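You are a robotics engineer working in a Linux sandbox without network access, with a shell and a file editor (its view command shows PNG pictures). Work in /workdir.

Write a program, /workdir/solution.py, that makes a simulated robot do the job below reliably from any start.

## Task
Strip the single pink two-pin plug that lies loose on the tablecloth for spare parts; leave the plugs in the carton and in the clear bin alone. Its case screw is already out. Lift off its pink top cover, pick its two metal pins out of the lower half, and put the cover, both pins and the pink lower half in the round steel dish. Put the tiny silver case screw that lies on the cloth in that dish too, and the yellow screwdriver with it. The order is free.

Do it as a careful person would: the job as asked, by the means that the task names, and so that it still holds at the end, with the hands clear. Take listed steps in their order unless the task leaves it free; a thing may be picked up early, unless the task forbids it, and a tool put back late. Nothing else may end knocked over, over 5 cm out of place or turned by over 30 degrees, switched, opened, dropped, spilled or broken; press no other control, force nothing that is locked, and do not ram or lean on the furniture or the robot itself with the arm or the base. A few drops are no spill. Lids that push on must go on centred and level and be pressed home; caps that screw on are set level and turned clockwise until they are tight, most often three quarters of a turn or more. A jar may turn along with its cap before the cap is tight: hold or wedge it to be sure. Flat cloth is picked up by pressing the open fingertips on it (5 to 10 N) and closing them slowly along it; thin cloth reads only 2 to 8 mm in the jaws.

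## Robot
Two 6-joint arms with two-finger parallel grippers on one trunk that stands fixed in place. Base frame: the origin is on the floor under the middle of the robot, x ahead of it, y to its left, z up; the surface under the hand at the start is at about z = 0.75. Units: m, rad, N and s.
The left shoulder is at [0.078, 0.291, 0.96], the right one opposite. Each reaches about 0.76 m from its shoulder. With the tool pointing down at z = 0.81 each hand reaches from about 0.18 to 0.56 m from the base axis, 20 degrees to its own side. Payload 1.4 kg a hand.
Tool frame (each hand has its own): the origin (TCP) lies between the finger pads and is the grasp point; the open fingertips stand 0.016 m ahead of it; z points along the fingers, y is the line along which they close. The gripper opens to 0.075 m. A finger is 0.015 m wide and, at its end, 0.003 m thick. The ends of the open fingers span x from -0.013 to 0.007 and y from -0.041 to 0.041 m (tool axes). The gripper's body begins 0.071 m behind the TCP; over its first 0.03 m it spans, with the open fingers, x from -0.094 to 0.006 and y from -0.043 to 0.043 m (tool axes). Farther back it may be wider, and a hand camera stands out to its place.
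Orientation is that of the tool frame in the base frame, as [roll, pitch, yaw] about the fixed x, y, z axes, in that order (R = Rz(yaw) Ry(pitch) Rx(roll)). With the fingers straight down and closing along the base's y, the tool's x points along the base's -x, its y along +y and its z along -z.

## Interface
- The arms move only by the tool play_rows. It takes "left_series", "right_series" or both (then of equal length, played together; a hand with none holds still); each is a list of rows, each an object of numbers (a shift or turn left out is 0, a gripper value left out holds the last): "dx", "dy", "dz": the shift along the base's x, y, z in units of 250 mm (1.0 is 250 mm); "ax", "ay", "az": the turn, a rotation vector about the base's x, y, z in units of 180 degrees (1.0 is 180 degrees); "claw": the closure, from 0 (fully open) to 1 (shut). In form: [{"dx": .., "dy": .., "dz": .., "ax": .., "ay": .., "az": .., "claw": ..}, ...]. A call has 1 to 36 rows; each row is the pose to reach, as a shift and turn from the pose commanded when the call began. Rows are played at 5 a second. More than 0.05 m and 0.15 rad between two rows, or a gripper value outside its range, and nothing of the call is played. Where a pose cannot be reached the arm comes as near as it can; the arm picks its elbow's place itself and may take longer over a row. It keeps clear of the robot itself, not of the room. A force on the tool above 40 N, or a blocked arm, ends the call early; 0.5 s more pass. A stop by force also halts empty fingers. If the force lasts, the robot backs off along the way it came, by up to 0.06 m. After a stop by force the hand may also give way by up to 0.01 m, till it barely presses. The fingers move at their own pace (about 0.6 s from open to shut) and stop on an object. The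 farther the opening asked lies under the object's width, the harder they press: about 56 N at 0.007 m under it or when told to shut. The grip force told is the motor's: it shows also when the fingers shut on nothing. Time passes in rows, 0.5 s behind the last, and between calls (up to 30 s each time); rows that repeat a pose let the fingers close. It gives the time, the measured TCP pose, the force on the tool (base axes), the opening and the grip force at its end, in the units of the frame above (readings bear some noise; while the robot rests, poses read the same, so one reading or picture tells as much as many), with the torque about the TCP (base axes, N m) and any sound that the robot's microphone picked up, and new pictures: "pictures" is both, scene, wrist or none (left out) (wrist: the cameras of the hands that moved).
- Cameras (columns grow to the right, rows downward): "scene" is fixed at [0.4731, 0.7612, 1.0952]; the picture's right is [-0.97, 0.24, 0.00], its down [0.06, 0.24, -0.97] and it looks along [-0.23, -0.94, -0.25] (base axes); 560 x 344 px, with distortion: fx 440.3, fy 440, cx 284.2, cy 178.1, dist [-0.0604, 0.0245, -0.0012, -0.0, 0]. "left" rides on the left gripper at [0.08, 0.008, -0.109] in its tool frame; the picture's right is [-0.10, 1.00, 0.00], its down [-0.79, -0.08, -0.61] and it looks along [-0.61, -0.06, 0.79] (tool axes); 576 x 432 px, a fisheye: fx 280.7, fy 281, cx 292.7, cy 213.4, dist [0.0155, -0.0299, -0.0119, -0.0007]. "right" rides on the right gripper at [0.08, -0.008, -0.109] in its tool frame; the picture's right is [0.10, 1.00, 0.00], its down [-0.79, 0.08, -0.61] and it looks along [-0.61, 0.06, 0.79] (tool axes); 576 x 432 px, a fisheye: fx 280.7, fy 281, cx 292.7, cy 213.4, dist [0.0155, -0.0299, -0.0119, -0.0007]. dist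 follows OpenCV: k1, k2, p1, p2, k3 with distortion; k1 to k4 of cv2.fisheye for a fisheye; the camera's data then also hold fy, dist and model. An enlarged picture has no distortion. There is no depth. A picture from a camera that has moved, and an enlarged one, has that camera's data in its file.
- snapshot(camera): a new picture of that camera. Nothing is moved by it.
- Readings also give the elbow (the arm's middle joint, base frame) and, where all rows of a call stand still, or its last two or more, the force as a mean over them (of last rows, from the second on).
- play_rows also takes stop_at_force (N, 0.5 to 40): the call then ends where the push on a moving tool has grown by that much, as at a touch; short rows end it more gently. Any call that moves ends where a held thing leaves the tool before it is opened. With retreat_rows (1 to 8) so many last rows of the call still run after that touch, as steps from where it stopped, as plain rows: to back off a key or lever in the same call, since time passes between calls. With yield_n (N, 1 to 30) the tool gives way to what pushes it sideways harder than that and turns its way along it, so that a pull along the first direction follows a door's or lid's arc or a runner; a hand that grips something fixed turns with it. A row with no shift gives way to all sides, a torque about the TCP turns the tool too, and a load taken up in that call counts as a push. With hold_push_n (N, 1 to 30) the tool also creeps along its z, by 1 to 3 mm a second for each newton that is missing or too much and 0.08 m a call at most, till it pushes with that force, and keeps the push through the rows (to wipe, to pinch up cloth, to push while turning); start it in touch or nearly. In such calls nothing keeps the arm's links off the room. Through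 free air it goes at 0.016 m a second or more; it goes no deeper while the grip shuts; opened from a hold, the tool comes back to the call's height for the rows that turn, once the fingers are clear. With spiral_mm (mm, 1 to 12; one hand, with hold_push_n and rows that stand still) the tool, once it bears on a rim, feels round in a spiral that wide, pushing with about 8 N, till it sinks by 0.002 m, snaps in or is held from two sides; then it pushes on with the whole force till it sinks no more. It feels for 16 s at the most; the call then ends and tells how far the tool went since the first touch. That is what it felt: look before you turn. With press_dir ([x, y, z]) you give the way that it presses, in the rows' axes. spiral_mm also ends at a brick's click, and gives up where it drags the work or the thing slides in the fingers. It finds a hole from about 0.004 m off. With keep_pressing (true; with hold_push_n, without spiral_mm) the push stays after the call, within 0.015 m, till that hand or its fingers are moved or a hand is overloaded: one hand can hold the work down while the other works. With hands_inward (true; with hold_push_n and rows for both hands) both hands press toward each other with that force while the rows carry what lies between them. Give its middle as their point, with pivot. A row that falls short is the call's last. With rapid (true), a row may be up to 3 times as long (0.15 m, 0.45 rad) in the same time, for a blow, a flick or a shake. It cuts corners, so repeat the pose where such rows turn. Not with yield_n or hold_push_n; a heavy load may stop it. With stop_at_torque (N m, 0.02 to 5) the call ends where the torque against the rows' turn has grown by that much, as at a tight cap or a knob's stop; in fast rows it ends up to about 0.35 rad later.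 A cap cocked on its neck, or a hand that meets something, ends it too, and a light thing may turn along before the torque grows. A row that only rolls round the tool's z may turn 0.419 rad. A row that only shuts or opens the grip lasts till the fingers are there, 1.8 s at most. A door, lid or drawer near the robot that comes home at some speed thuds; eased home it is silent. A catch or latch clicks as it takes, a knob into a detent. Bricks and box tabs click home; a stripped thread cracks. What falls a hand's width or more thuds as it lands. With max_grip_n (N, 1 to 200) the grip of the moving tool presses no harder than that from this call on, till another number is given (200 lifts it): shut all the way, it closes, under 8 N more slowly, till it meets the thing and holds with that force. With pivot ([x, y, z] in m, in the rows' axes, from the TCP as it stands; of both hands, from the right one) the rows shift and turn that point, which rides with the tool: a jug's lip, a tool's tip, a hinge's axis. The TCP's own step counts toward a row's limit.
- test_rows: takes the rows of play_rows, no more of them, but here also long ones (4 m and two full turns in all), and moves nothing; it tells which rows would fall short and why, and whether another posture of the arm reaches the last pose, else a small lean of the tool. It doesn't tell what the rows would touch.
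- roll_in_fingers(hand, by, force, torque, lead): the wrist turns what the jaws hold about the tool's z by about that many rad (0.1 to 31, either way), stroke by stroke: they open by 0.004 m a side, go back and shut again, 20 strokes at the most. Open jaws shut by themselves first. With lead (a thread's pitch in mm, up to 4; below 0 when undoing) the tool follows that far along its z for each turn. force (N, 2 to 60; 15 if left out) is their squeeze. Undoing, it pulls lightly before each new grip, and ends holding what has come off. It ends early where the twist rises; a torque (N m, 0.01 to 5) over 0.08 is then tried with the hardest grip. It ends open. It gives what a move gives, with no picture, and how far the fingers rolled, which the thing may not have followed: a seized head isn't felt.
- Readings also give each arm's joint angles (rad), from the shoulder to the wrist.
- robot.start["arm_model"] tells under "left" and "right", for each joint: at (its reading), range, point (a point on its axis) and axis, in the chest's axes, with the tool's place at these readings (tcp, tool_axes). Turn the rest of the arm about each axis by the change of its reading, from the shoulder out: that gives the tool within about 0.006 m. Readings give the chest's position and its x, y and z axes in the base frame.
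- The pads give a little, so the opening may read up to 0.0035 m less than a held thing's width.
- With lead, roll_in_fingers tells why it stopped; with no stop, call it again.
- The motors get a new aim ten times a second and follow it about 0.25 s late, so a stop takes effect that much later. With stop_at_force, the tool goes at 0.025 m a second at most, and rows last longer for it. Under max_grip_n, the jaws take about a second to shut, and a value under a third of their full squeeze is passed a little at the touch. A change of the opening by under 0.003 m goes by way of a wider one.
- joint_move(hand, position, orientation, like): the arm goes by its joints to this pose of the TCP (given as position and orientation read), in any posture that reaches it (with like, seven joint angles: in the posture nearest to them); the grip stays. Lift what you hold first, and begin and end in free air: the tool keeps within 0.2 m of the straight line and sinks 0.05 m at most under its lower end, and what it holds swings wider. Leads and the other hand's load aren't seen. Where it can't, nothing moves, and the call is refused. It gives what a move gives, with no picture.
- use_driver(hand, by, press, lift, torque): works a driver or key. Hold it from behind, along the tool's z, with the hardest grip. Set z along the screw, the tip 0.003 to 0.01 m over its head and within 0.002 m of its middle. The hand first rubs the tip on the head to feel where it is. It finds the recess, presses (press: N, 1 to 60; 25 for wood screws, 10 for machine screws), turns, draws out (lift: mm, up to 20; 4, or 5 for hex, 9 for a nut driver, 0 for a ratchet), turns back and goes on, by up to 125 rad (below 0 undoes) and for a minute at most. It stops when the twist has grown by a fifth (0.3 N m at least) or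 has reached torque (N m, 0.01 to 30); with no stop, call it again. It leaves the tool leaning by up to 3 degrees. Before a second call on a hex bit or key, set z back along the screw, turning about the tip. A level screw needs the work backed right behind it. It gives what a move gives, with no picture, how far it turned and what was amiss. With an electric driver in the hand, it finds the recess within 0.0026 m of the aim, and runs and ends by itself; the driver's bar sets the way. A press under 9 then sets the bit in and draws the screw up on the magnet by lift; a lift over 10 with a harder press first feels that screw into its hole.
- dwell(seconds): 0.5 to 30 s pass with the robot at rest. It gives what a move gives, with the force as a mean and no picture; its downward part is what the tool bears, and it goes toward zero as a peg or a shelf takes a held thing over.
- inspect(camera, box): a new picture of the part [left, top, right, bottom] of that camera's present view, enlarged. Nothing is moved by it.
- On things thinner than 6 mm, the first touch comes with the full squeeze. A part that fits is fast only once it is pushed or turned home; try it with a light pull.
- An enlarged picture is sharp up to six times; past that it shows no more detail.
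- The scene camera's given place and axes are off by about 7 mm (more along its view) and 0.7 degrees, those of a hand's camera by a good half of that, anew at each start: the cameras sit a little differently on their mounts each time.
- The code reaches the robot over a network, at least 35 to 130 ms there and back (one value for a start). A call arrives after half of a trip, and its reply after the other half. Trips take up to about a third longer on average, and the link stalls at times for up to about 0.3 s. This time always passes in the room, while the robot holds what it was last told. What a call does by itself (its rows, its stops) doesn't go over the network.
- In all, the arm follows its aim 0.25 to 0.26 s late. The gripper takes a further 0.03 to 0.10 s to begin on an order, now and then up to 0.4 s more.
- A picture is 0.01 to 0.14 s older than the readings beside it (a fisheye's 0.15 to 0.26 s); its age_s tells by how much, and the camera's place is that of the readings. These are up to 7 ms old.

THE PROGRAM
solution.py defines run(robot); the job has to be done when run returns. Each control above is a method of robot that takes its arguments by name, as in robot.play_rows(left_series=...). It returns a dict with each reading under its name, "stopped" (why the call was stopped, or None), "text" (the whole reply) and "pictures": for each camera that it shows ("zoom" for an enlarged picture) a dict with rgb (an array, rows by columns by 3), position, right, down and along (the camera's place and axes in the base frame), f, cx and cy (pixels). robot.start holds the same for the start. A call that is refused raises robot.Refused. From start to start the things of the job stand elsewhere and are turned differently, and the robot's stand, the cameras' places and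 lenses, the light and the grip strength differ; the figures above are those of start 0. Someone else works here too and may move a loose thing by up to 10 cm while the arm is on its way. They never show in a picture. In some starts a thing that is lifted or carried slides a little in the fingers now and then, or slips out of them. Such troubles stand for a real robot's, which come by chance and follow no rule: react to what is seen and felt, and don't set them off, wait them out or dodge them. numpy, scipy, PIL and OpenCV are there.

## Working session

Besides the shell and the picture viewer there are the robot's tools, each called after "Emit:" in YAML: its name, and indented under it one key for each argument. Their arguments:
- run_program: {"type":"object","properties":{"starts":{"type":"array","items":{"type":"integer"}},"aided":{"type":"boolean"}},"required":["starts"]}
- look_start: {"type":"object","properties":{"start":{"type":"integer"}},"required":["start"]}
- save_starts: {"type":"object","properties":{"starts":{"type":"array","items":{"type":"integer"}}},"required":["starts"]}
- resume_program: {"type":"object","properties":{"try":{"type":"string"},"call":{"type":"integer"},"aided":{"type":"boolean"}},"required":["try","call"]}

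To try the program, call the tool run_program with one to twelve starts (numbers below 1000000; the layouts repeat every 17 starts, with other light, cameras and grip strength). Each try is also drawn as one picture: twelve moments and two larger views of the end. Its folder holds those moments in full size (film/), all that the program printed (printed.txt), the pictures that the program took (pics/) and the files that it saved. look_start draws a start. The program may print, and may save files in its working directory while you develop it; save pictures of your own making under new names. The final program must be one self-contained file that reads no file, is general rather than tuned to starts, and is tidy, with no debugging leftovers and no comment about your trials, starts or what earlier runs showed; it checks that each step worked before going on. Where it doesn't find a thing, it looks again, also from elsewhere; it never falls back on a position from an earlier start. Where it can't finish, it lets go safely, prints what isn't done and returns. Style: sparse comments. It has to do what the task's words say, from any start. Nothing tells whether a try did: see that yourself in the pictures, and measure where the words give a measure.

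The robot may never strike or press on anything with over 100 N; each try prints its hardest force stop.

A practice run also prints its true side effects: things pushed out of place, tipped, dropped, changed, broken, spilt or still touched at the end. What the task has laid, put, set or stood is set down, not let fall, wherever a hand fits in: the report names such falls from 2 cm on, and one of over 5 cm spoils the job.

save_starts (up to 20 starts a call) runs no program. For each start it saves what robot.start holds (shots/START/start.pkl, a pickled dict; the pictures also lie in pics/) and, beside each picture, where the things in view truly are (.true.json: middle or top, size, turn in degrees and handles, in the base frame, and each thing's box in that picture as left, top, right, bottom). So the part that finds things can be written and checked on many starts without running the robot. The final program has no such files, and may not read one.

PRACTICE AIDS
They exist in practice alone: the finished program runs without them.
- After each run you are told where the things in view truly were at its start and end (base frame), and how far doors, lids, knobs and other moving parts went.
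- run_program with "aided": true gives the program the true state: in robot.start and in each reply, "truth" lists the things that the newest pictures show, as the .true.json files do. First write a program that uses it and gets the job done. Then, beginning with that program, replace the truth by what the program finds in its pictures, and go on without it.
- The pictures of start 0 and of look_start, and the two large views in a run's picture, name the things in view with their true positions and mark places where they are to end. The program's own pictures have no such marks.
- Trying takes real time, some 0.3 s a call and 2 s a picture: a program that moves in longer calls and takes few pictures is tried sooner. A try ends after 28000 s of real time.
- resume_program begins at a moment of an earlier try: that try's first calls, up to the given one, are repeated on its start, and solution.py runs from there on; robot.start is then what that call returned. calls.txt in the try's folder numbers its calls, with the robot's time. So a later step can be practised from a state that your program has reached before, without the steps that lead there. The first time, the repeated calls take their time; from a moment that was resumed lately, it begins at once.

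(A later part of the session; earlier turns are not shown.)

```bash
cd /workdir && ls && wc -l src/*.py && cat build.sh
```

```text
__pycache__
an1.py
an2.py
an3.py
ba.py
build.sh
exp.py
exp_core.py
fit.py
geo.py
kin.py
mont.py
pics
reach.py
replay.py
runs
shots
slam.py
solution.py
src
start0
t1.py
t10.py
t2.py
t3.py
t4.py
t5.py
t6.py
t7.py
t8.py
t9.py
  178 src/a_geometry.py
  213 src/b_arm.py
  195 src/c_cloth.py
  192 src/d_things.py
   69 src/dev_rec.py
  140 src/e_rig.py
  125 src/f_plan.py
  307 src/g_job.py
 1419 total
#!/bin/sh
cd /workdir && cat src/[a-z]_*.py src/dev_rec.py > solution.py && echo "DEV_LOOKS = ${1:-0}" >> solution.py && python3 -m py_compile solution.py
```

```bash
cd /workdir && cat src/a_geometry.py src/b_arm.py
```

```text
"""Strips the loose plug and puts its parts, its screw and the screwdriver in the steel dish.

The arms' readings are only roughly true, so every hand picture is located on a map of the
tablecloth's pattern. Things and fingertips are measured in that map's frame.
"""
import cv2
import numpy as np
from scipy.optimize import least_squares, minimize
from scipy.spatial.transform import Rotation

TABLE = 0.75
UP = np.array([0.0, 0.0, 1.0])
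norm = np.linalg.norm


class Trouble(Exception):
    """A step did not work."""


def turn(vector):
    return Rotation.from_rotvec(vector).as_matrix()


def turn_between(a, b):
    """The rotation vector that takes the axes a to the axes b."""
    return Rotation.from_matrix(b @ np.swapaxes(a, -1, -2)).as_rotvec()


def apply(R, v):
    return (R @ np.asarray(v)[..., None])[..., 0]


def wrap(angle):
    return (angle + np.pi) % (2 * np.pi) - np.pi


def heading(yaw):
    return np.stack([np.cos(yaw), np.sin(yaw), np.zeros_like(yaw)], -1)


def attitude(yaw, pitch=0.0, roll=0.0):
    """Tool axes with the fingers down; a positive pitch leans the fingertips out along the yaw."""
    angles = np.stack(np.broadcast_arrays(yaw, -np.asarray(pitch), roll), -1)
    return Rotation.from_euler('ZYX', angles).as_matrix() * [-1, 1, -1]


def angles_of(R):
    return Rotation.from_matrix(R * [-1, 1, -1]).as_euler('ZYX') * [1, -1, 1]


def blur(image, sigma):
    return cv2.GaussianBlur(image, (0, 0), sigma)


def disc(radius):
    size = 2 * int(round(radius)) + 1
    return cv2.getStructuringElement(cv2.MORPH_ELLIPSE, (size, size))


def sample(image, u, mode=cv2.INTER_LINEAR):
    """The image's values at the pixels u; 0 outside it."""
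    flat = np.clip(np.reshape(u, (-1, 2)), -9, 9999).astype(np.float32)
    rows = np.resize(flat, (len(flat) // 1024 + 1, 1024, 2))
    values = cv2.remap(image, rows, None, mode).reshape(-1, *image.shape[2:])
    return values[:len(flat)].reshape(np.shape(u)[:-1] + image.shape[2:])


def grid(*axes):
    return np.stack(np.meshgrid(*axes, indexing='ij'), -1).reshape(-1, len(axes))


def span(half, step):
    return np.arange(-int(half / step), int(half / step) + 1) * step


def trace(corners, step):
    """A line through the corners, cut into short pieces, each given by its two ends."""
    corners = np.asarray(corners, float)
    runs = [np.linspace(a, b, int(norm(b - a) / step) + 2) for a, b in zip(corners, corners[1:])]
    return np.concatenate([np.stack([run[:-1], run[1:]], 1) for run in runs])


def best_of(score, guesses, steps, soft, keep=4):
    """Climbs score(parameters, softness) from the best few guesses; gives the top and its parameters."""
    first = np.concatenate([score(part, soft) for part in np.array_split(guesses, len(guesses) // 1500 + 1)])
    around, tops = grid(*[(0, -1, 1)] * len(steps)) * steps, []
    for _ in range(keep):
        x = guesses[np.argmax(first)]
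        first[(np.abs(guesses - x) < 2.5 * np.asarray(steps)).all(1)] = -np.inf
        for size, softness in ((0.5, soft), (0.25, soft / 2), (0.12, 1), (0.05, 1)):
            for _ in range(6):
                values = score(x + size * around, softness)
                x = x + size * around[np.argmax(values)]
                if np.argmax(values) == 0:
                    break
        tops.append((values.max(), x))
    return max(tops, key=lambda top: top[0])


class View:
    """A picture with its camera's place t and axes R."""

    def __init__(self, picture):
        self.rgb = np.asarray(picture['rgb'])
        self.focal = np.array([picture['f'], picture.get('fy', picture['f'])])
        self.centre = np.array([picture['cx'], picture['cy']])
        self.size = np.array(self.rgb.shape[1::-1])
        self.dist = np.array(picture['dist']) if picture.get('model') == 'fisheye' else None
        axes = np.stack([picture['right'], picture['down'], picture['along']], 1)
        self.R = Rotation.from_matrix(axes).as_matrix()
        self.t = np.array(picture['position'], float)
        self.clear = np.ones(self.rgb.shape[:2], np.uint8)
        self.cache = {}

    def bent(self, angle):
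        a2, k = angle * angle, self.dist
        return angle * (1 + a2 * (k[0] + a2 * (k[1] + a2 * (k[2] + a2 * k[3]))))

    def pixels(self, d):
        """Pixels of points given in the camera's axes."""
        if self.dist is None:
            return self.centre + self.focal * d[..., :2] / np.maximum(d[..., 2:], 1e-3)
        r = np.hypot(d[..., 0], d[..., 1]) + 1e-12
        angle = np.arctan2(r, d[..., 2])
        scale = np.where(angle < 1.3, self.bent(angle), 3.0) / r
        return self.centre + self.focal * d[..., :2] * scale[..., None]

    def rays(self, u):
        a = (np.asarray(u, float) - self.centre) / self.focal
        r = norm(a, axis=-1, keepdims=True) + 1e-12
        angle = np.arctan(r) if self.dist is None else r
        for _ in range(0 if self.dist is None else 10):
            angle = np.minimum(angle + r - self.bent(angle), 1.35)
        return np.concatenate([a / r * np.sin(angle), np.cos(angle)], -1)

    def project(self, points):
        return self.pixels((np.asarray(points) - self.t) @ self.R)

    def ground(self, u, z=TABLE):
        d = self.rays(u) @ self.R.T
        return self.t + d * (z - self.t[2]) / np.minimum(d[..., 2:], -1e-3)

    def sees(self, points, margin=0):
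        u = self.project(np.reshape(points, (-1, 3)))
        inside = ((u >= margin) & (u < self.size - 1 - margin)).all(1)
        return inside & (sample(self.clear, u, cv2.INTER_NEAREST) > 0)

    def hide(self, points):
        """Marks what the hull of the points covers as not to be looked at."""
        d = (points - self.t) @ self.R
        u = self.pixels(d[d[:, 2] > 0.3 * norm(d, axis=1)])
        if len(u):
            cv2.fillConvexPoly(self.clear, cv2.convexHull(np.round(u).astype(np.int32)), 0)

    def per_metre(self, point):
        return self.focal[0] / norm(np.asarray(point) - self.t)

    def sharpness(self):
        """How much steeper than a blurred edge each pixel is, and its direction as a doubled angle."""
        if 'sharpness' not in self.cache:
            light = np.sqrt(self.rgb.astype(np.float32) + 8)
            fine, broad = (np.stack([cv2.Sobel(blur(light, sigma), -1, *d) / 8 for d in ((1, 0), (0, 1))])
                           for sigma in (0.8, 2.2))
            steep, (gx, gy) = np.sqrt((fine * fine).sum((0, 3))) + 1e-6, fine
            direction = np.dstack([(gx * gx - gy * gy).sum(2), (2 * gx * gy).sum(2)]) / steep[..., None] ** 2
            self.cache['sharpness'] = np.maximum(steep - 1.1 * np.sqrt((broad * broad).sum((0, 3))), 0), direction
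        return self.cache['sharpness']

    def edge_match(self, u, soft):
        """For pieces of line, given by their ends' pixels: how well each lies along a sharp edge."""
        if soft not in self.cache:
            sharp, direction = self.sharpness()
            self.cache[soft] = blur(direction * (self.clear * sharp / (sharp + 0.08))[..., None], 0.8 * soft)
        dx, dy = np.moveaxis(u[..., 1, :] - u[..., 0, :], -1, 0)
        edge = sample(self.cache[soft], (u[..., 0, :] + u[..., 1, :]) / 2)
        return (edge[..., 0] * (dy * dy - dx * dx) - edge[..., 1] * 2 * dx * dy) / (dx * dx + dy * dy + 1e-9)


JOINTS = [0, 1, 3, 4, 5, 6]
FRICTION = np.array([4, 13, 7, 6, 5, 4]) * 1e-3
FULL_OPEN = 0.075
TIP = np.array([-0.001, 0.0, 0.016])
# Error model: joint offsets, sag per N m, turn and shift of the shoulder and of the camera's mount.
ERROR_MEAN = np.r_[0, 0.012, 0, 0, 0, 0, 0, 0.0005, 0.0005, 0.008, 0.04, 0,
                   0, -0.018, 0, 0, 0, 0, np.zeros(6)]
ERROR_SPREAD = np.r_[0.02, 0.01, 0.01, 0.05, 0.02, 0.05, 1e-6, 0.001, 0.001, 0.01, 0.015, 1e-6,
                     0.01, 0.01, 0.01, 0.002, 0.002, 0.003, [0.008] * 3, [0.005] * 3]
LINK_MASS = np.array([0, 1.3, 1.0, 0.45, 0.4, 0.6])
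# A finger's height above its end, front, back and thickness; and its outline as the hand's camera sees it.
FINGER = np.array([(0, 5.5, -5, 3), (13.5, 7, -17.5, 5), (25, 8.5, -25, 7), (48, 11, -42, 18),
                   (64, 11, -90, 26), (87, 11, -90, 26)]) * 1e-3
FINGER_EDGES = trace(np.array([(-24.6, 0, -25), (-17.2, 0, -13.5), (-4.8, 0, 0), (5.5, 0, 0), (5.5, 2.9, 0.8),
                               (8.5, 4.8, -24)]) * 1e-3, 0.001)


class Arm:
    """One arm's kinematics. Its poses are those of the point midway between the fingertips' ends."""

    def __init__(self, start, name):
        self.name, self.side = name, 1 if name == 'left' else -1
        model, chest = start['arm_model'][name], np.array(start['chest axes']).T
        self.zero = np.array(model['at'])[JOINTS]
        self.limits = np.array(model['range'])[JOINTS].T
        self.points = np.array(model['point'])[JOINTS] @ chest.T + start['chest position']
        self.axes = np.array(model['axis'])[JOINTS] @ chest.T
        self.axes /= norm(self.axes, axis=1, keepdims=True)
        self.tcp = chest @ model['tcp'] + start['chest position']
        self.tool = Rotation.from_matrix(chest @ np.array(model['tool_axes']).T).as_matrix()
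        self.shoulder = self.points[0]
        self.errors = ERROR_MEAN.copy()
        self.drift = np.eye(3), np.zeros(3)
        self.sightings = []
        self.read(start)
        self.aim = self.q.copy()
        self.opening = FULL_OPEN
        self.measured = False
        self.wide = self.load = None
        p, R = self.chain(self.q)[:2]
        view = View(start['pictures'][name])
        self.mount = R.T @ view.R, R.T @ (view.t - p)
        self.tip_in_camera = self.mount[0].T @ (TIP - self.mount[1])

    def read(self, reply):
        p = np.array(reply[self.name + '_position'])
        R = Rotation.from_euler('xyz', reply[self.name + '_orientation']).as_matrix()
        seed = np.array(reply[self.name + '_joint angles'])[JOINTS]
        self.q = self.solve(p, R, seed, self.chain, margin=-0.05)[0]
        self.width = reply[self.name + '_gripper_width']
        self.force = np.array(reply.get(self.name + '_mean force', reply[self.name + '_force']))

    def chain(self, q):
        """The tool's pose as the motors reckon it, and the joints' points and axes."""
        R, t = np.broadcast_to(np.eye(3), q.shape[:-1] + (3, 3)), 0.0
        points, axes = [], []
        for i, (point, axis) in enumerate(zip(self.points, self.axes)):
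            points.append(R @ point + t)
            axes.append(R @ axis)
            R = R @ turn((q[..., i, None] - self.zero[i]) * axis)
            t = points[-1] - R @ point
        return R @ self.tcp + t, R @ self.tool, np.stack(points, -2), np.stack(axes, -2)

    def gravity(self, q):
        _, R, points, axes = self.chain(q)
        ends = np.concatenate([points[..., 1:, :], points[..., 5:, :] + 0.08 * R[..., None, :, 2]], -2)
        lever = (points + ends)[..., None, :, :] / 2 - points[..., :, None, :]
        moment = (np.triu(np.ones((6, 6)))[..., None] * LINK_MASS[:, None] * lever).sum(-2)
        return (np.cross(moment, -9.81 * UP) * axes).sum(-1)

    def modelled_camera(self, q, e):
        p, R, points, axes = self.chain(q + e[:6] + e[6:12] * self.gravity(q))
        lean = turn(e[12:15])
        p, R = self.shoulder + e[15:18] + (p - self.shoulder) @ lean.T, lean @ R
        return p + R @ (self.mount[1] + e[21:24]), R @ self.mount[0] @ turn(e[18:21]), points, axes

    def camera(self, q):
        t, R, points, axes = self.modelled_camera(q, self.errors)
        return t + self.drift[1], self.drift[0] @ R, points, axes

    def tip(self, q):
        t, R, points, axes = self.camera(q)
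        return t + R @ self.tip_in_camera, R @ self.mount[0].T, points, axes

    @property
    def pose(self):
        return self.tip(self.q)[:2]

    @staticmethod
    def jacobian(p, points, axes):
        return np.swapaxes(np.concatenate([np.cross(axes, p[..., None, :] - points), axes], -1), -1, -2)

    def solve(self, p, R, q, forward, margin):
        for _ in range(16):
            at, axes_at, points, axes = forward(q)
            error = np.concatenate([p - at, 0.3 * turn_between(axes_at, R)], -1)
            if np.abs(error).max() < 1e-5:
                break
            J = self.jacobian(at, points, axes) * np.r_[1, 1, 1, 0.3, 0.3, 0.3][:, None]
            Jt = np.swapaxes(J, -1, -2)
            step = np.linalg.solve(Jt @ J + 1e-5 * np.eye(6), Jt @ error[..., None])[..., 0]
            step /= np.maximum(1, np.abs(step).max(-1, keepdims=True) / 0.4)
            q = np.clip(q + step, self.limits[0] + margin, self.limits[1] - margin)
        return q, np.abs(error).max(-1) < 3e-4

    def bearing(self, p):
        return np.arctan2(p[..., 1] - self.shoulder[1], p[..., 0] - self.shoulder[0])

    def radius(self, p):
        return norm(np.asarray(p)[..., :2] - self.shoulder[:2], axis=-1)

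    def reach(self, p, R, margin=0.04):
        """Joint angles for these fingertip poses, and which of them can be reached."""
        bearing = self.bearing(p)
        twist = wrap(angles_of(R)[..., 0] - bearing)
        seed = np.stack(np.broadcast_arrays(bearing * self.axes[0, 2], 0.8, 1.3, 1.0, 1.57,
                                            twist * self.axes[5, 2] / abs(self.axes[5, 2])), -1)
        q, ok = self.solve(p, R, seed, self.tip, margin)
        return q, ok & (q[..., 2] > 0.25)

    def misfit(self, e, gauge=lambda t, R: (t, R)):
        """How far the error model e is from where the camera was seen to be, and from the usual."""
        q, t, R = (np.array(x) for x in zip(*self.sightings))
        t, R = gauge(t, R)
        t0, R0 = self.modelled_camera(q, e)[:2]
        return np.r_[(t - t0).ravel() / 0.0005, turn_between(R0, R).ravel() / 0.002,
                     (e - ERROR_MEAN) / ERROR_SPREAD]

    def learn(self, view):
        self.sightings = self.sightings[:8] + self.sightings[8:][-25:] + [(self.q, view.t, view.R)]
        self.errors = least_squares(self.misfit, self.errors, x_scale=ERROR_SPREAD, loss='soft_l1',
                                    f_scale=2, max_nfev=5).x
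        t, R = self.modelled_camera(self.q, self.errors)[:2]
        self.drift = view.R @ R.T, view.t - t

    def path(self, poses, speed):
        """Joint aims, one a row, that lead through the poses in arcs about the shoulder."""
        def polar(p, R):
            yaw, pitch, roll = angles_of(R)
            return np.r_[self.radius(p), self.bearing(p), p[2], wrap(yaw - self.bearing(p)), pitch, roll]

        at, stations = polar(*self.pose), []
        for pose in poses:
            to = polar(*pose)
            d = to - at
            n = int(max(norm(d[:3] * [1, max(at[0], to[0]), 1]) / speed,
                        norm([d[1] + d[3], d[4], d[5]]) / min(0.11, 5 * speed))) + 1
            stations.extend(at + d * np.arange(1, n + 1)[:, None] / n)
            at = to
        r, bearing, z, twist, pitch, roll = np.transpose(stations)
        p = self.shoulder * [1, 1, 0] + r[:, None] * heading(bearing) + z[:, None] * UP
        R = attitude(twist + bearing, pitch, roll)
        q = self.reach(p, R, margin=0.025)[0]
        if norm(self.tip(q)[0] - p, axis=1).max() > 0.006:
            raise Trouble(f'the {self.name} arm cannot go there')
        aims, lead = [], self.aim - self.q
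        for a, b in zip([self.q, *q], q):
            lead = np.clip(lead + 6 * (b - a), -FRICTION, FRICTION)
            aims.append(b + lead)
        return aims

    def nudge(self, p, R):
        """A joint aim that takes out a small error, mostly without the sticky shoulder joint."""
        at, axes_at, points, axes = self.tip(self.q)
        weight = np.r_[1, 1, 1, 0.02, 0.02, 0.02][:, None]
        J = self.jacobian(at, points, axes) * weight
        error = np.r_[p - at, turn_between(axes_at, R)] * weight[:, 0]
        cost = np.diag(np.square([0.05, 0.25, 0.03, 0.03, 0.03, 0.01]))
        step = np.linalg.solve(J.T @ J + cost, J.T @ error)
        slack = np.maximum(0.8 * FRICTION - np.sign(step) * (self.aim - self.q), 0)
        return self.aim + 0.8 * step + np.sign(step) * slack * np.clip(np.abs(step) / 0.004, 0, 0.7)

    def rows(self, aims, opening):
        p0, R0 = self.chain(self.aim)[:2]
        p, R = self.chain(np.array(aims))[:2]
        values = np.c_[(p - p0) / 0.25, turn_between(R0, R) / np.pi]
        rows = [dict(zip(('dx', 'dy', 'dz', 'ax', 'ay', 'az'), map(float, v))) for v in values]
        return [dict(row, claw=float(1 - opening / FULL_OPEN)) for row in rows]

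    def measure_fingers(self, views):
        """Finds the open fingertips in enlarged pictures of each, which shows how the camera sits."""
        ahead = self.tip_in_camera / norm(self.tip_in_camera)
        lines = [(FINGER_EDGES + [0, FULL_OPEN / 2, 0]) * [1, s, 1] @ self.mount[0] for s in (-1, 1)]

        def tips(x):
            return self.tip_in_camera + x[..., :3] * [1, 1, 0] + x[..., 2:3] * ahead

        def score(x, soft):
            spin = turn(-x[:, 3:] * ahead)[:, None]
            return np.mean([view.edge_match(view.pixels(line @ spin + tips(x)[:, None, None]), soft).mean(1)
                            for view, line in zip(views, lines)], 0)

        guesses = grid(span(0.014, 0.0008), span(0.014, 0.0008), span(0.016, 0.003), [0.0])
        top, x = best_of(score, guesses, [0.0008, 0.0008, 0.003, 0.01], 5)
        debug('fingers', self.name, round(top, 2), x * 1000)
        if top > 0.25:
            self.tip_in_camera, self.measured = tips(x), True


def finger_points(heights, side, opening):
    """Points on a finger at these heights above its end, in the fingertip frame."""
    front, back, thick = (np.interp(heights, FINGER[:, 0], column) for column in FINGER[:, 1:].T)
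    return np.concatenate([np.c_[x, side * (opening / 2 + y), -np.asarray(heights)]
                           for x in (front, (front + back) / 2, back) for y in (0 * thick, thick)])


def hand_points(opening):
    heights = np.r_[np.arange(0, 0.048, 0.004), 0.055, 0.064]
    body = grid((0.008, -0.04, -0.094), (-0.045, 0, 0.045), [-0.087])
    camera = grid((0.055, 0.1), (-0.03, 0.03), [-0.105])
    return np.r_[finger_points(heights, -1, opening), finger_points(heights, 1, opening), body, camera]
```

```bash
cd /workdir && cat src/c_cloth.py src/d_things.py
```

```text
CELL = 0.0015
ORIGIN = np.array([0.0, -0.72, TABLE])
MAP_SHAPE = (570, 1000)


def cell_points(ij, z=TABLE):
    ij = np.asarray(ij, float)
    return np.concatenate([ORIGIN[:2] + ij * CELL, np.full(ij.shape[:-1] + (1,), z)], -1)


def cells_of(points):
    return (np.asarray(points)[..., :2] - ORIGIN[:2]) / CELL


def on_map(layer, points):
    return sample(layer, cells_of(points)[..., ::-1], cv2.INTER_NEAREST)


def pattern_of(view):
    """The cloth's pattern in the picture, laid on the map at even contrast, and its weight (0 if unseen)."""
    if 'grey' not in view.cache:
        colour = blur(view.rgb.astype(np.float32), 2) + 15
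        view.cache['grey'] = np.sqrt(view.rgb.mean(2, dtype=np.float32) + 4), colour.min(2) > 0.6 * colour.max(2)
    grey, colourless = view.cache['grey']
    coarse = np.stack(np.meshgrid(*(np.arange(0, n, 5) + 2 for n in MAP_SHAPE), indexing='ij'), -1)
    d = (cell_points(coarse) - view.t) @ view.R
    range2 = (d * d).sum(-1)
    footprint = range2 / (view.t[2] - TABLE) / view.focal[0]
    weight = np.where((footprint < 0.004) & (d[..., 2] > 0.45 * np.sqrt(range2)),
                      np.maximum(footprint / 0.001, 0.8) ** -2, 0)
    u = cv2.resize(view.pixels(d).astype(np.float32), MAP_SHAPE[::-1], interpolation=cv2.INTER_CUBIC)
    weight = cv2.resize(weight.astype(np.float32), MAP_SHAPE[::-1], interpolation=cv2.INTER_NEAREST)
    weight *= cv2.erode(cv2.remap(view.clear * colourless, u, None, cv2.INTER_NEAREST), disc(1))
    seen = (weight > 0).astype(np.float32)

    def smooth(a, size):
        total, count = (cv2.blur(cv2.blur(b, (size, size)), (size, size)) for b in (a * seen, seen))
        return total / (count + 1e-3)

    grey = cv2.remap(grey, u, None, cv2.INTER_LINEAR)
    pattern = smooth(grey, 3) - smooth(grey, 15)
    pattern /= np.sqrt(smooth(pattern * pattern, 29) + 0.03)
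    return np.clip(pattern, -2.5, 2.5) * seen, weight


def features_of(pattern, weight):
    image, mask = np.uint8(pattern * 50 + 128), cv2.erode(np.uint8(weight > 0), disc(5))
    marks, looks = cv2.SIFT_create(2000).detectAndCompute(image, mask)
    return np.reshape([mark.pt[::-1] for mark in marks], (-1, 2)), looks


def match_features(a, b):
    """Pairs of table points with like features in a and b, where the two may be centimetres apart."""
    none = np.zeros((2, 0, 3))
    if min(len(a[0]), len(b[0])) < 10:
        return none
    near = norm(a[0][:, None] - b[0], axis=2) < 0.1 / CELL
    unlike = np.where(near, (a[1] ** 2).sum(1)[:, None] + (b[1] ** 2).sum(1) - 2 * a[1] @ b[1].T, np.inf)
    least, second = np.partition(unlike, 1, axis=1)[:, :2].T
    good = (least < 0.6 * second) & (least <= unlike.min(0)[unlike.argmin(1)])
    if good.sum() < 12:
        return none
    first, other = a[0][good], b[0][unlike.argmin(1)[good]]
    agree = cv2.findHomography(first, other, cv2.RANSAC, 1.5)[1].ravel() > 0
    return cell_points([first[agree], other[agree]]) if agree.sum() >= 12 else none


def match_patches(a, b, search, step, least):
    """Pairs of nearby table points at which the patterns a and b look alike."""
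    half = 13
    whole = cv2.blur(np.uint8((a[1] > 0) & (b[1] > 0)) * 100, (2 * half + 1,) * 2) > 97
    edge, found = half + search, []
    for i, j in np.argwhere(whole[edge:-edge:step, edge:-edge:step]) * step + edge:
        score = cv2.matchTemplate(b[0][i - edge:i + edge + 1, j - edge:j + edge + 1],
                                  a[0][i - half:i + half + 1, j - half:j + half + 1], cv2.TM_CCOEFF_NORMED)
        _, best, _, (x, y) = cv2.minMaxLoc(score)
        if best > least and 0 < min(x, y) and max(x, y) < 2 * search:
            fine = [0.5 * (s[0] - s[2]) / (s[0] - 2 * s[1] + s[2] - 1e-9)
                    for s in (score[y - 1:y + 2, x], score[y, x - 1:x + 2])]
            found.append([(i, j), (i + y - search + fine[0], j + x - search + fine[1])])
    return np.swapaxes(cell_points(np.reshape(found, (-1, 2, 2))), 0, 1)


def landing(t, R, rays):
    """Where rays meet the table, and how that moves with a turn and a shift of the camera."""
    d = apply(R, rays)
    arm = d * (TABLE - t[..., 2:]) / d[:, 2:]
    flat = np.concatenate([np.broadcast_to(np.eye(2), (len(d), 2, 2)), -d[:, :2, None] / d[:, 2:, None]], 2)
    spin = np.stack([np.cross(axis, arm) for axis in np.eye(3)], -1)
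    return (t + arm)[:, :2], np.concatenate([flat @ spin, flat], 2)


class ClothMap:
    def __init__(self, views):
        self.total, self.weight = np.zeros((2, *MAP_SHAPE), np.float32)
        self.sums = np.zeros((3, *MAP_SHAPE), np.float32)
        for view in views:
            self.add(view)

    def add(self, view):
        pattern, weight = pattern_of(view)
        self.total += pattern * weight
        self.weight += weight
        self.sums += [pattern * np.sqrt(weight), pattern * pattern * weight, np.sqrt(weight)]

    def table(self):
        """Where pictures agree on the pattern, and the hull of that: the bare cloth and the table."""
        agreement = (self.sums[0] ** 2 - self.sums[1]) / (self.sums[2] ** 2 - self.weight + 1e-3)
        bare = cv2.morphologyEx(np.uint8(blur(agreement, 7) > 0.3), cv2.MORPH_OPEN, disc(8))
        _, labels, stats, _ = cv2.connectedComponentsWithStats(bare)
        if len(stats) < 2:
            raise Trouble('the tablecloth is not in sight')
        bare = np.uint8(labels == 1 + np.argmax(stats[1:, cv2.CC_STAT_AREA]))
        hull = cv2.fillConvexPoly(np.zeros_like(bare), cv2.convexHull(cv2.findNonZero(bare)), 1)
        return cv2.morphologyEx(bare, cv2.MORPH_CLOSE, disc(12)), hull

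    def locate(self, view, rough=False):
        """Corrects the view's pose so that it fits the map; False if it does not."""
        known = self.total / (self.weight + 1e-9), self.weight
        t0, R0 = view.t, view.R
        prior = np.r_[[0.04 if rough else 0.01] * 3, [0.015 if rough else 0.003] * 3] ** -2.0
        stages = [(lambda seen: match_features(features_of(*seen), features_of(*known)), 0.002),
                  (lambda seen: match_patches(seen, known, 6, 14, 0.6), 0.001),
                  (lambda seen: match_patches(seen, known, 3, 9, 0.7), 0.0003)]
        for match, noise in stages[not rough:]:
            a, b = match(pattern_of(view))
            miss = np.zeros(0)
            if len(a) < 8:
                break
            rays = view.rays(view.project(a))
            for widen in (8, 4, 2, 1, 1, 1):
                at, J = landing(view.t, view.R, rays)
                error = at - b[:, :2]
                miss = norm(error, axis=1)
                w = 0.25 / ((widen * noise) ** 2 + miss ** 2)
                moved = np.r_[turn_between(R0, view.R), view.t - t0]
                step = -np.linalg.solve(np.einsum('n,nij,nik->jk', w, J, J) + np.diag(prior),
                                        np.einsum('n,nij,ni->j', w, J, error) + prior * moved)
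                view.R, view.t = turn(step[:3]) @ view.R, view.t + step[3:]
        if (miss < 0.0007).sum() < max(15, 0.5 * len(miss)):
            view.t, view.R = t0, R0
            return False
        return True


def adjust_bundle(views, marks, match, noise):
    """Moves the views till their matched marks agree; gives each one's count of matches that do."""
    pairs = []
    for i, first in enumerate(views):
        for j, second in enumerate(views[:i]):
            a, b = match(marks[i], marks[j])
            if len(a) > 3:
                pairs.append((i, j, first.rays(first.project(a)), second.rays(second.project(b))))
    before = [(v.t, v.R) for v in views]
    n, prior = len(views), np.repeat((0.05, 0.02), 3) ** -2.0
    for widen in (16, 8, 4, 2, 1, 1, 1, 1, 1):
        H, g, shrink, counts = np.kron(np.eye(n), np.diag(prior)), np.zeros((n, 6)), np.zeros(n), np.zeros(n)
        for i, j, rays_i, rays_j in pairs:
            a, Ja = landing(views[i].t, views[i].R, rays_i)
            b, Jb = landing(views[j].t, views[j].R, rays_j)
            miss2 = ((a - b) ** 2).sum(1)
            w = 0.25 / ((widen * noise) ** 2 + miss2)
            J, index = np.concatenate([Ja, -Jb], 2), np.r_[6 * i:6 * i + 6, 6 * j:6 * j + 6]
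            H[np.ix_(index, index)] += np.einsum('n,nij,nik->jk', w, J, J)
            g.ravel()[index] += np.einsum('n,nij,ni->j', w, J, a - b)
            shrink[[i, j]] += w @ miss2 / (views[i].t[2] + views[j].t[2] - 2 * TABLE)
            counts[[i, j]] += (miss2 < (2.5 * noise) ** 2).sum()
        # A smaller map has smaller misses; that must not count as a better fit.
        g[:, 5] -= shrink
        g += prior * [np.r_[turn_between(R, v.R), v.t - t] for v, (t, R) in zip(views, before)]
        for v, step in zip(views, -np.linalg.solve(H, g.ravel()).reshape(n, 6)):
            v.R, v.t = turn(step[:3]) @ v.R, v.t + step[3:]
    return counts


def regauge(g, t, R):
    """Shifts, turns and scales camera poses about the table's plane."""
    middle, spin = np.array([0.4, 0, TABLE]), turn(g[2] * UP)
    return middle + [g[0], g[1], 0] + (1 + g[3]) * (t - middle) @ spin.T, spin @ R


def fit_arms(arms):
    """Finds the arms' errors together with the map's true place and scale, which it returns."""
    def misfit(x):
        return np.concatenate([arm.misfit(e, lambda t, R: regauge(x[:4], t, R))
                               for arm, e in zip(arms, x[4:].reshape(len(arms), -1))])

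    x = least_squares(misfit, np.r_[np.zeros(4), np.tile(ERROR_MEAN, len(arms))], loss='soft_l1', f_scale=2,
                      x_scale=np.r_[[0.01] * 4, np.tile(ERROR_SPREAD, len(arms))], max_nfev=25).x
    for arm, e in zip(arms, x[4:].reshape(len(arms), -1)):
        arm.errors, arm.drift = e, (np.eye(3), np.zeros(3))
        arm.sightings = [(q, *regauge(x[:4], t, R)) for q, t, R in arm.sightings]
    return x[:4]


RIM, RIM_RADIUS = TABLE + 0.042, 0.075
FLOOR, FLOOR_RADIUS = TABLE + 0.013, 0.0635
# Boxes (from x, to x, half width, bottom, top) about the place where a thing is gripped.
# A shell is the cover or the lower half by itself.
SHAPES = {'plug': [(-0.0215, 0.0215, 0.014, 0, 0.016)],
          'shell': [(-0.0215, 0.0215, 0.014, 0, 0.008)],
          'pin': [(-0.004, 0.004, 0.003, 0, 0.010), (0.004, 0.025, 0.001, 0, 0.007)],
          'screw': [(-0.0075, 0.0075, 0.0025, 0, 0.005)],
          'upright screw': [(-0.0025, 0.0025, 0.0025, 0, 0.015)],
          'screwdriver': [(-0.0325, 0.0325, 0.0085, 0, 0.017), (0.0325, 0.1085, 0.002, 0.0065, 0.0105)]}
PLUG_SIDE = np.array([(-21.3, 12, 0), (-17, 9.8, 0), (-12.8, 9, 0), (-8.5, 10.3, 0), (-3.5, 13.8, 0),
                      (21.3, 13.8, 0)]) * 1e-3
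PLUG_OUTLINE = trace(np.r_[PLUG_SIDE, PLUG_SIDE[::-1] * [1, -1, 1], PLUG_SIDE[:1]], 0.002)
CIRCLE = trace(heading(np.linspace(0, 2 * np.pi, 49)), 1)
DISH_OUTLINE = np.r_[CIRCLE * RIM_RADIUS + (RIM - TABLE) * UP, CIRCLE * FLOOR_RADIUS + (FLOOR - TABLE - 0.001) * UP]


class Thing:
    def __init__(self, shape, p, yaw, score=1.0, base=TABLE):
        self.shape, self.kind, self.score = shape, shape.split()[-1], score
        self.p, self.yaw = np.r_[p[:2], base], yaw
        self.R = turn(yaw * UP)

    def points(self, step=0.003):
        boxes = [grid(np.linspace(a, b, int((b - a) / step) + 2), np.linspace(-w, w, int(2 * w / step) + 2), (low, high))
                 for a, b, w, low, high in SHAPES[self.shape]]
        return self.p + np.concatenate(boxes) @ self.R.T

    def boxes(self, grow):
        return [self.p + grid((a - grow, b + grow), (-w - grow, w + grow), (low, high + grow)) @ self.R.T
                for a, b, w, low, high in SHAPES[self.shape]]


def dish_points(dish):
    return dish + np.r_[CIRCLE[:, 0] * (RIM_RADIUS + 0.002) + (RIM - TABLE) * UP, CIRCLE[:, 0] * 0.068]


def overhead(view, z, cell=0.001):
    """The near part of a wide picture seen from above: colours against the cloth's, what is seen, and where."""
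    half = min(1.5 * (view.t[2] - TABLE), 0.36)
    middle = view.t + 0.5 * half * view.R[:, 2]
    line = span(half, cell)
    points = grid(middle[0] + line, middle[1] + line, [z]).reshape(len(line), len(line), 3)
    u = view.project(points)
    seen = sample(view.clear, u, cv2.INTER_NEAREST) > 0
    rgb = sample(view.rgb, u).astype(np.float32) + 4
    greyish = seen & (rgb.min(2) > 0.55 * rgb.max(2))
    return rgb / (np.median(rgb[greyish], 0) if greyish.any() else 255), seen, points


def patches(mask):
    count, labels, stats, _ = cv2.connectedComponentsWithStats(mask)
    return [labels == k for k in range(1, count) if stats[k, cv2.CC_STAT_AREA] > 50]


def axis_of(points):
    """The middle, direction, length and width of a patch."""
    mean = points.mean(0)
    along = np.linalg.eigh(np.cov(points[:, :2].T))[1][:, 1]
    yaw = np.arctan2(along[1], along[0])
    local = (points - mean) @ turn(yaw * UP)
    return mean + turn(yaw * UP) @ (local.min(0) + local.max(0)) / 2, yaw, *np.ptp(local, axis=0)[:2]


def find_dish(views, around, half):
    """The dish's middle on the table, or None."""
    def score(x, soft):
        lines = DISH_OUTLINE + np.c_[x, np.full(len(x), TABLE)][:, None, None]
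        each = np.sort([view.edge_match(view.project(lines), soft).mean(1) for view in views], 0)
        return each[-3:].mean(0)

    guesses = grid(span(half, 0.004), span(half, 0.004))
    top, x = best_of(score, guesses[norm(guesses, axis=1) <= half] + around[:2], [0.004, 0.004], 3.5)
    debug('dish', round(top, 2), x)
    return np.r_[x, TABLE] if top > 0.16 else None


def placed(lines, x, z):
    """The lines shifted and turned by each row (x, y, yaw)."""
    moved = lines.reshape(-1, 3) @ turn(-x[:, 2:] * UP) + np.c_[x[:, :2], np.full(len(x), z)][:, None]
    return moved.reshape(len(x), *lines.shape)


def fit_plug(view, shape, middle, yaw, base):
    height = SHAPES[shape][0][-1]

    def score(x, soft):
        foot = placed(PLUG_OUTLINE, x, base)
        along, sight = foot[:, :, 1] - foot[:, :, 0], view.t - foot[:, :, 0]
        facing = along[..., 0] * sight[..., 1] > along[..., 1] * sight[..., 0]
        top, low = (view.edge_match(view.project(foot + z * UP), soft) for z in (height - 0.0004, 0.0004))
        return np.where(facing, 0.4 * top + 0.6 * low, top).mean(1)

    near = view.ground(view.project(middle), base + 0.6 * height)
    yaws = yaw + np.r_[span(0.8, 0.15), span(0.8, 0.15) + np.pi]
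    guesses = grid(near[0] + span(0.0061, 0.002), near[1] + span(0.0061, 0.002), yaws)
    top, x = best_of(score, guesses, [0.002, 0.002, 0.15], max(0.0015 * view.per_metre(near), 1.5), keep=3)
    return Thing(shape, x, x[2], top, base)


def find_plugs(view, allowed, base=TABLE):
    """The loose plug or its shells in a wide picture."""
    colour, seen, points = overhead(view, base + 0.01)
    red = colour[..., 0]
    coarse = np.clip(np.where(seen, red, 1)[::6, ::6] * 40, 0, 255).astype(np.uint8)
    around = cv2.resize(cv2.medianBlur(coarse, 15), red.shape) / 40
    pale = seen & (red > 1.35 * around) & (colour[..., 2] > 0.55 * red)
    solid = cv2.morphologyEx(pale.astype(np.uint8), cv2.MORPH_CLOSE, disc(1))
    found = []
    for patch in patches(cv2.morphologyEx(solid, cv2.MORPH_OPEN, disc(5))):
        middle, yaw, length, width = axis_of(points[patch])
        if 0.03 < length < 0.075 and 0.02 < width < 0.055 and patch.sum() > 500 and allowed(middle):
            fits = [fit_plug(view, shape, middle, yaw, base) for shape in ('plug', 'shell')]
            thing = fits[0] if fits[0].score > 0.93 * fits[1].score else fits[1]
            if thing.score > 0.35:
                debug('plug?', [(f.shape, round(f.score, 2)) for f in fits], thing.p, round(np.median(red[patch] / around[patch]), 2))
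            thing.score *= min(1, np.median(red[patch] / around[patch]) / 2.2)
            found.append(thing)
    return [thing for thing in found if thing.score > 0.37]


def find_screwdrivers(view, allowed, base=TABLE):
    """Yellow handles with a shaft; a cable is longer or runs out of sight."""
    colour, seen, points = overhead(view, base + 0.009)
    red, green, blue = np.moveaxis(colour, -1, 0)
    yellow = (seen & (blue < 0.55 * green) & (green > 0.6 * red) & (red > 0.9)).astype(np.uint8)
    solid = cv2.morphologyEx(yellow, cv2.MORPH_CLOSE, disc(5))
    inner = cv2.erode(seen.astype(np.uint8), disc(3), borderValue=0)
    shaft = np.concatenate([trace([(0.036, y, 0), (0.1, y, 0)], 0.002) for y in (-0.0017, 0.0017)])
    found = []
    for patch in patches(cv2.morphologyEx(solid, cv2.MORPH_OPEN, disc(2))):
        middle, yaw, length, width = axis_of(points[patch])
        if 0.048 < length < 0.085 and 0.013 < width < 0.03 and patch.sum() > 620 and allowed(middle):
            x = grid(middle[:1], middle[1:2], yaw + np.r_[span(0.12, 0.01), span(0.12, 0.01) + np.pi])
            score = view.edge_match(view.project(placed(shaft, x, base + 0.007)), 1.5).mean(1)
            if inner[patch].all() and score.max() > 0.15:
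                found.append(Thing('screwdriver', middle, x[np.argmax(score), 2], score.max(), base))
    return found


def sharp_spots(view, base=TABLE):
    """Small sharp patches in an enlarged picture, as (pixels, sharpest pixel, whether seen whole)."""
    mm = view.per_metre(view.ground(view.centre, base)) * 1e-3
    sharp = view.sharpness()[0]
    dense = blur(sharp * view.clear, 0.5 * mm)
    level = 0.07 + 3 * blur(np.minimum(sharp, 0.15), 12 * mm)
    mask = cv2.morphologyEx((dense > level).astype(np.uint8), cv2.MORPH_CLOSE, disc(1.2 * mm))
    inner = cv2.erode(view.clear, disc(mm), borderValue=0)
    count, labels, stats, _ = cv2.connectedComponentsWithStats(mask)
    peaks, spots = blur(dense, 0.6 * mm), []
    for k in range(1, count):
        if 6 * mm * mm < stats[k, cv2.CC_STAT_AREA] and stats[k, 2:4].max() < 45 * mm:
            i, j = np.nonzero(labels == k)
            top = np.argmax(peaks[i, j])
            if peaks[i[top], j[top]] > 2 * level[i[top], j[top]]:
                spots.append((np.c_[j, i], np.array([j[top], i[top]]), inner[i, j].all()))
    return spots


def find_small(view, base=TABLE):
    """The pins and screws in an enlarged picture."""
    rgb = blur(view.rgb.astype(np.float32), 1.5) + 4
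    red, green, blue = np.moveaxis(rgb / np.median(rgb[view.clear > 0], 0), -1, 0)
    brassy = (blue < 0.62 * red) & (green > 0.6 * red) & (blue < 0.8 * green)
    found = []
    for pixels, peak, whole in sharp_spots(view, base):
        hull = cv2.fillConvexPoly(np.zeros_like(view.clear), cv2.convexHull(pixels.astype(np.int32)), 1) > 0
        points = view.ground(pixels, base + 0.005)
        middle, yaw, length, width = axis_of(points)
        brass = view.ground(np.argwhere(hull & brassy)[:, ::-1], base + 0.0055)
        area = len(brass) / view.per_metre(middle) ** 2
        debug('small?', whole, middle, 'mm', round(length * 1e3, 1), round(width * 1e3, 1), 'brass', round(area * 1e6))
        if not whole:
            continue
        if 25e-6 < area < 130e-6 and 0.02 < length < 0.04 and width < 0.016:
            block = np.median(brass, 0)
            blade = points[norm(points - block, axis=1) > 0.009]
            along = heading(axis_of(blade)[1])
            along *= np.sign(along @ (blade.mean(0) - block))
            found.append(Thing('pin', block, np.arctan2(along[1], along[0]), base=base))
        elif area < 25e-6 and 0.004 < width < 0.009 and length < 0.023:
            head = view.ground(peak, base + 0.0145)
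            foot = view.ground(view.project(np.r_[head[:2], base]), base + 0.005)
            top = view.ground(peak, base + 0.005)
            along = np.clip((points - top) @ (foot - top) / (norm(foot - top) ** 2 + 1e-9), 0, 1)
            if np.mean(norm(points - top - along[:, None] * (foot - top), axis=1) < 0.0046) > 0.96:
                found.append(Thing('upright screw', head, 0.0, base=base))
            elif length > 0.011:
                found.append(Thing('screw', view.ground(view.project(middle), base + 0.002), yaw, base=base))
    return found
```

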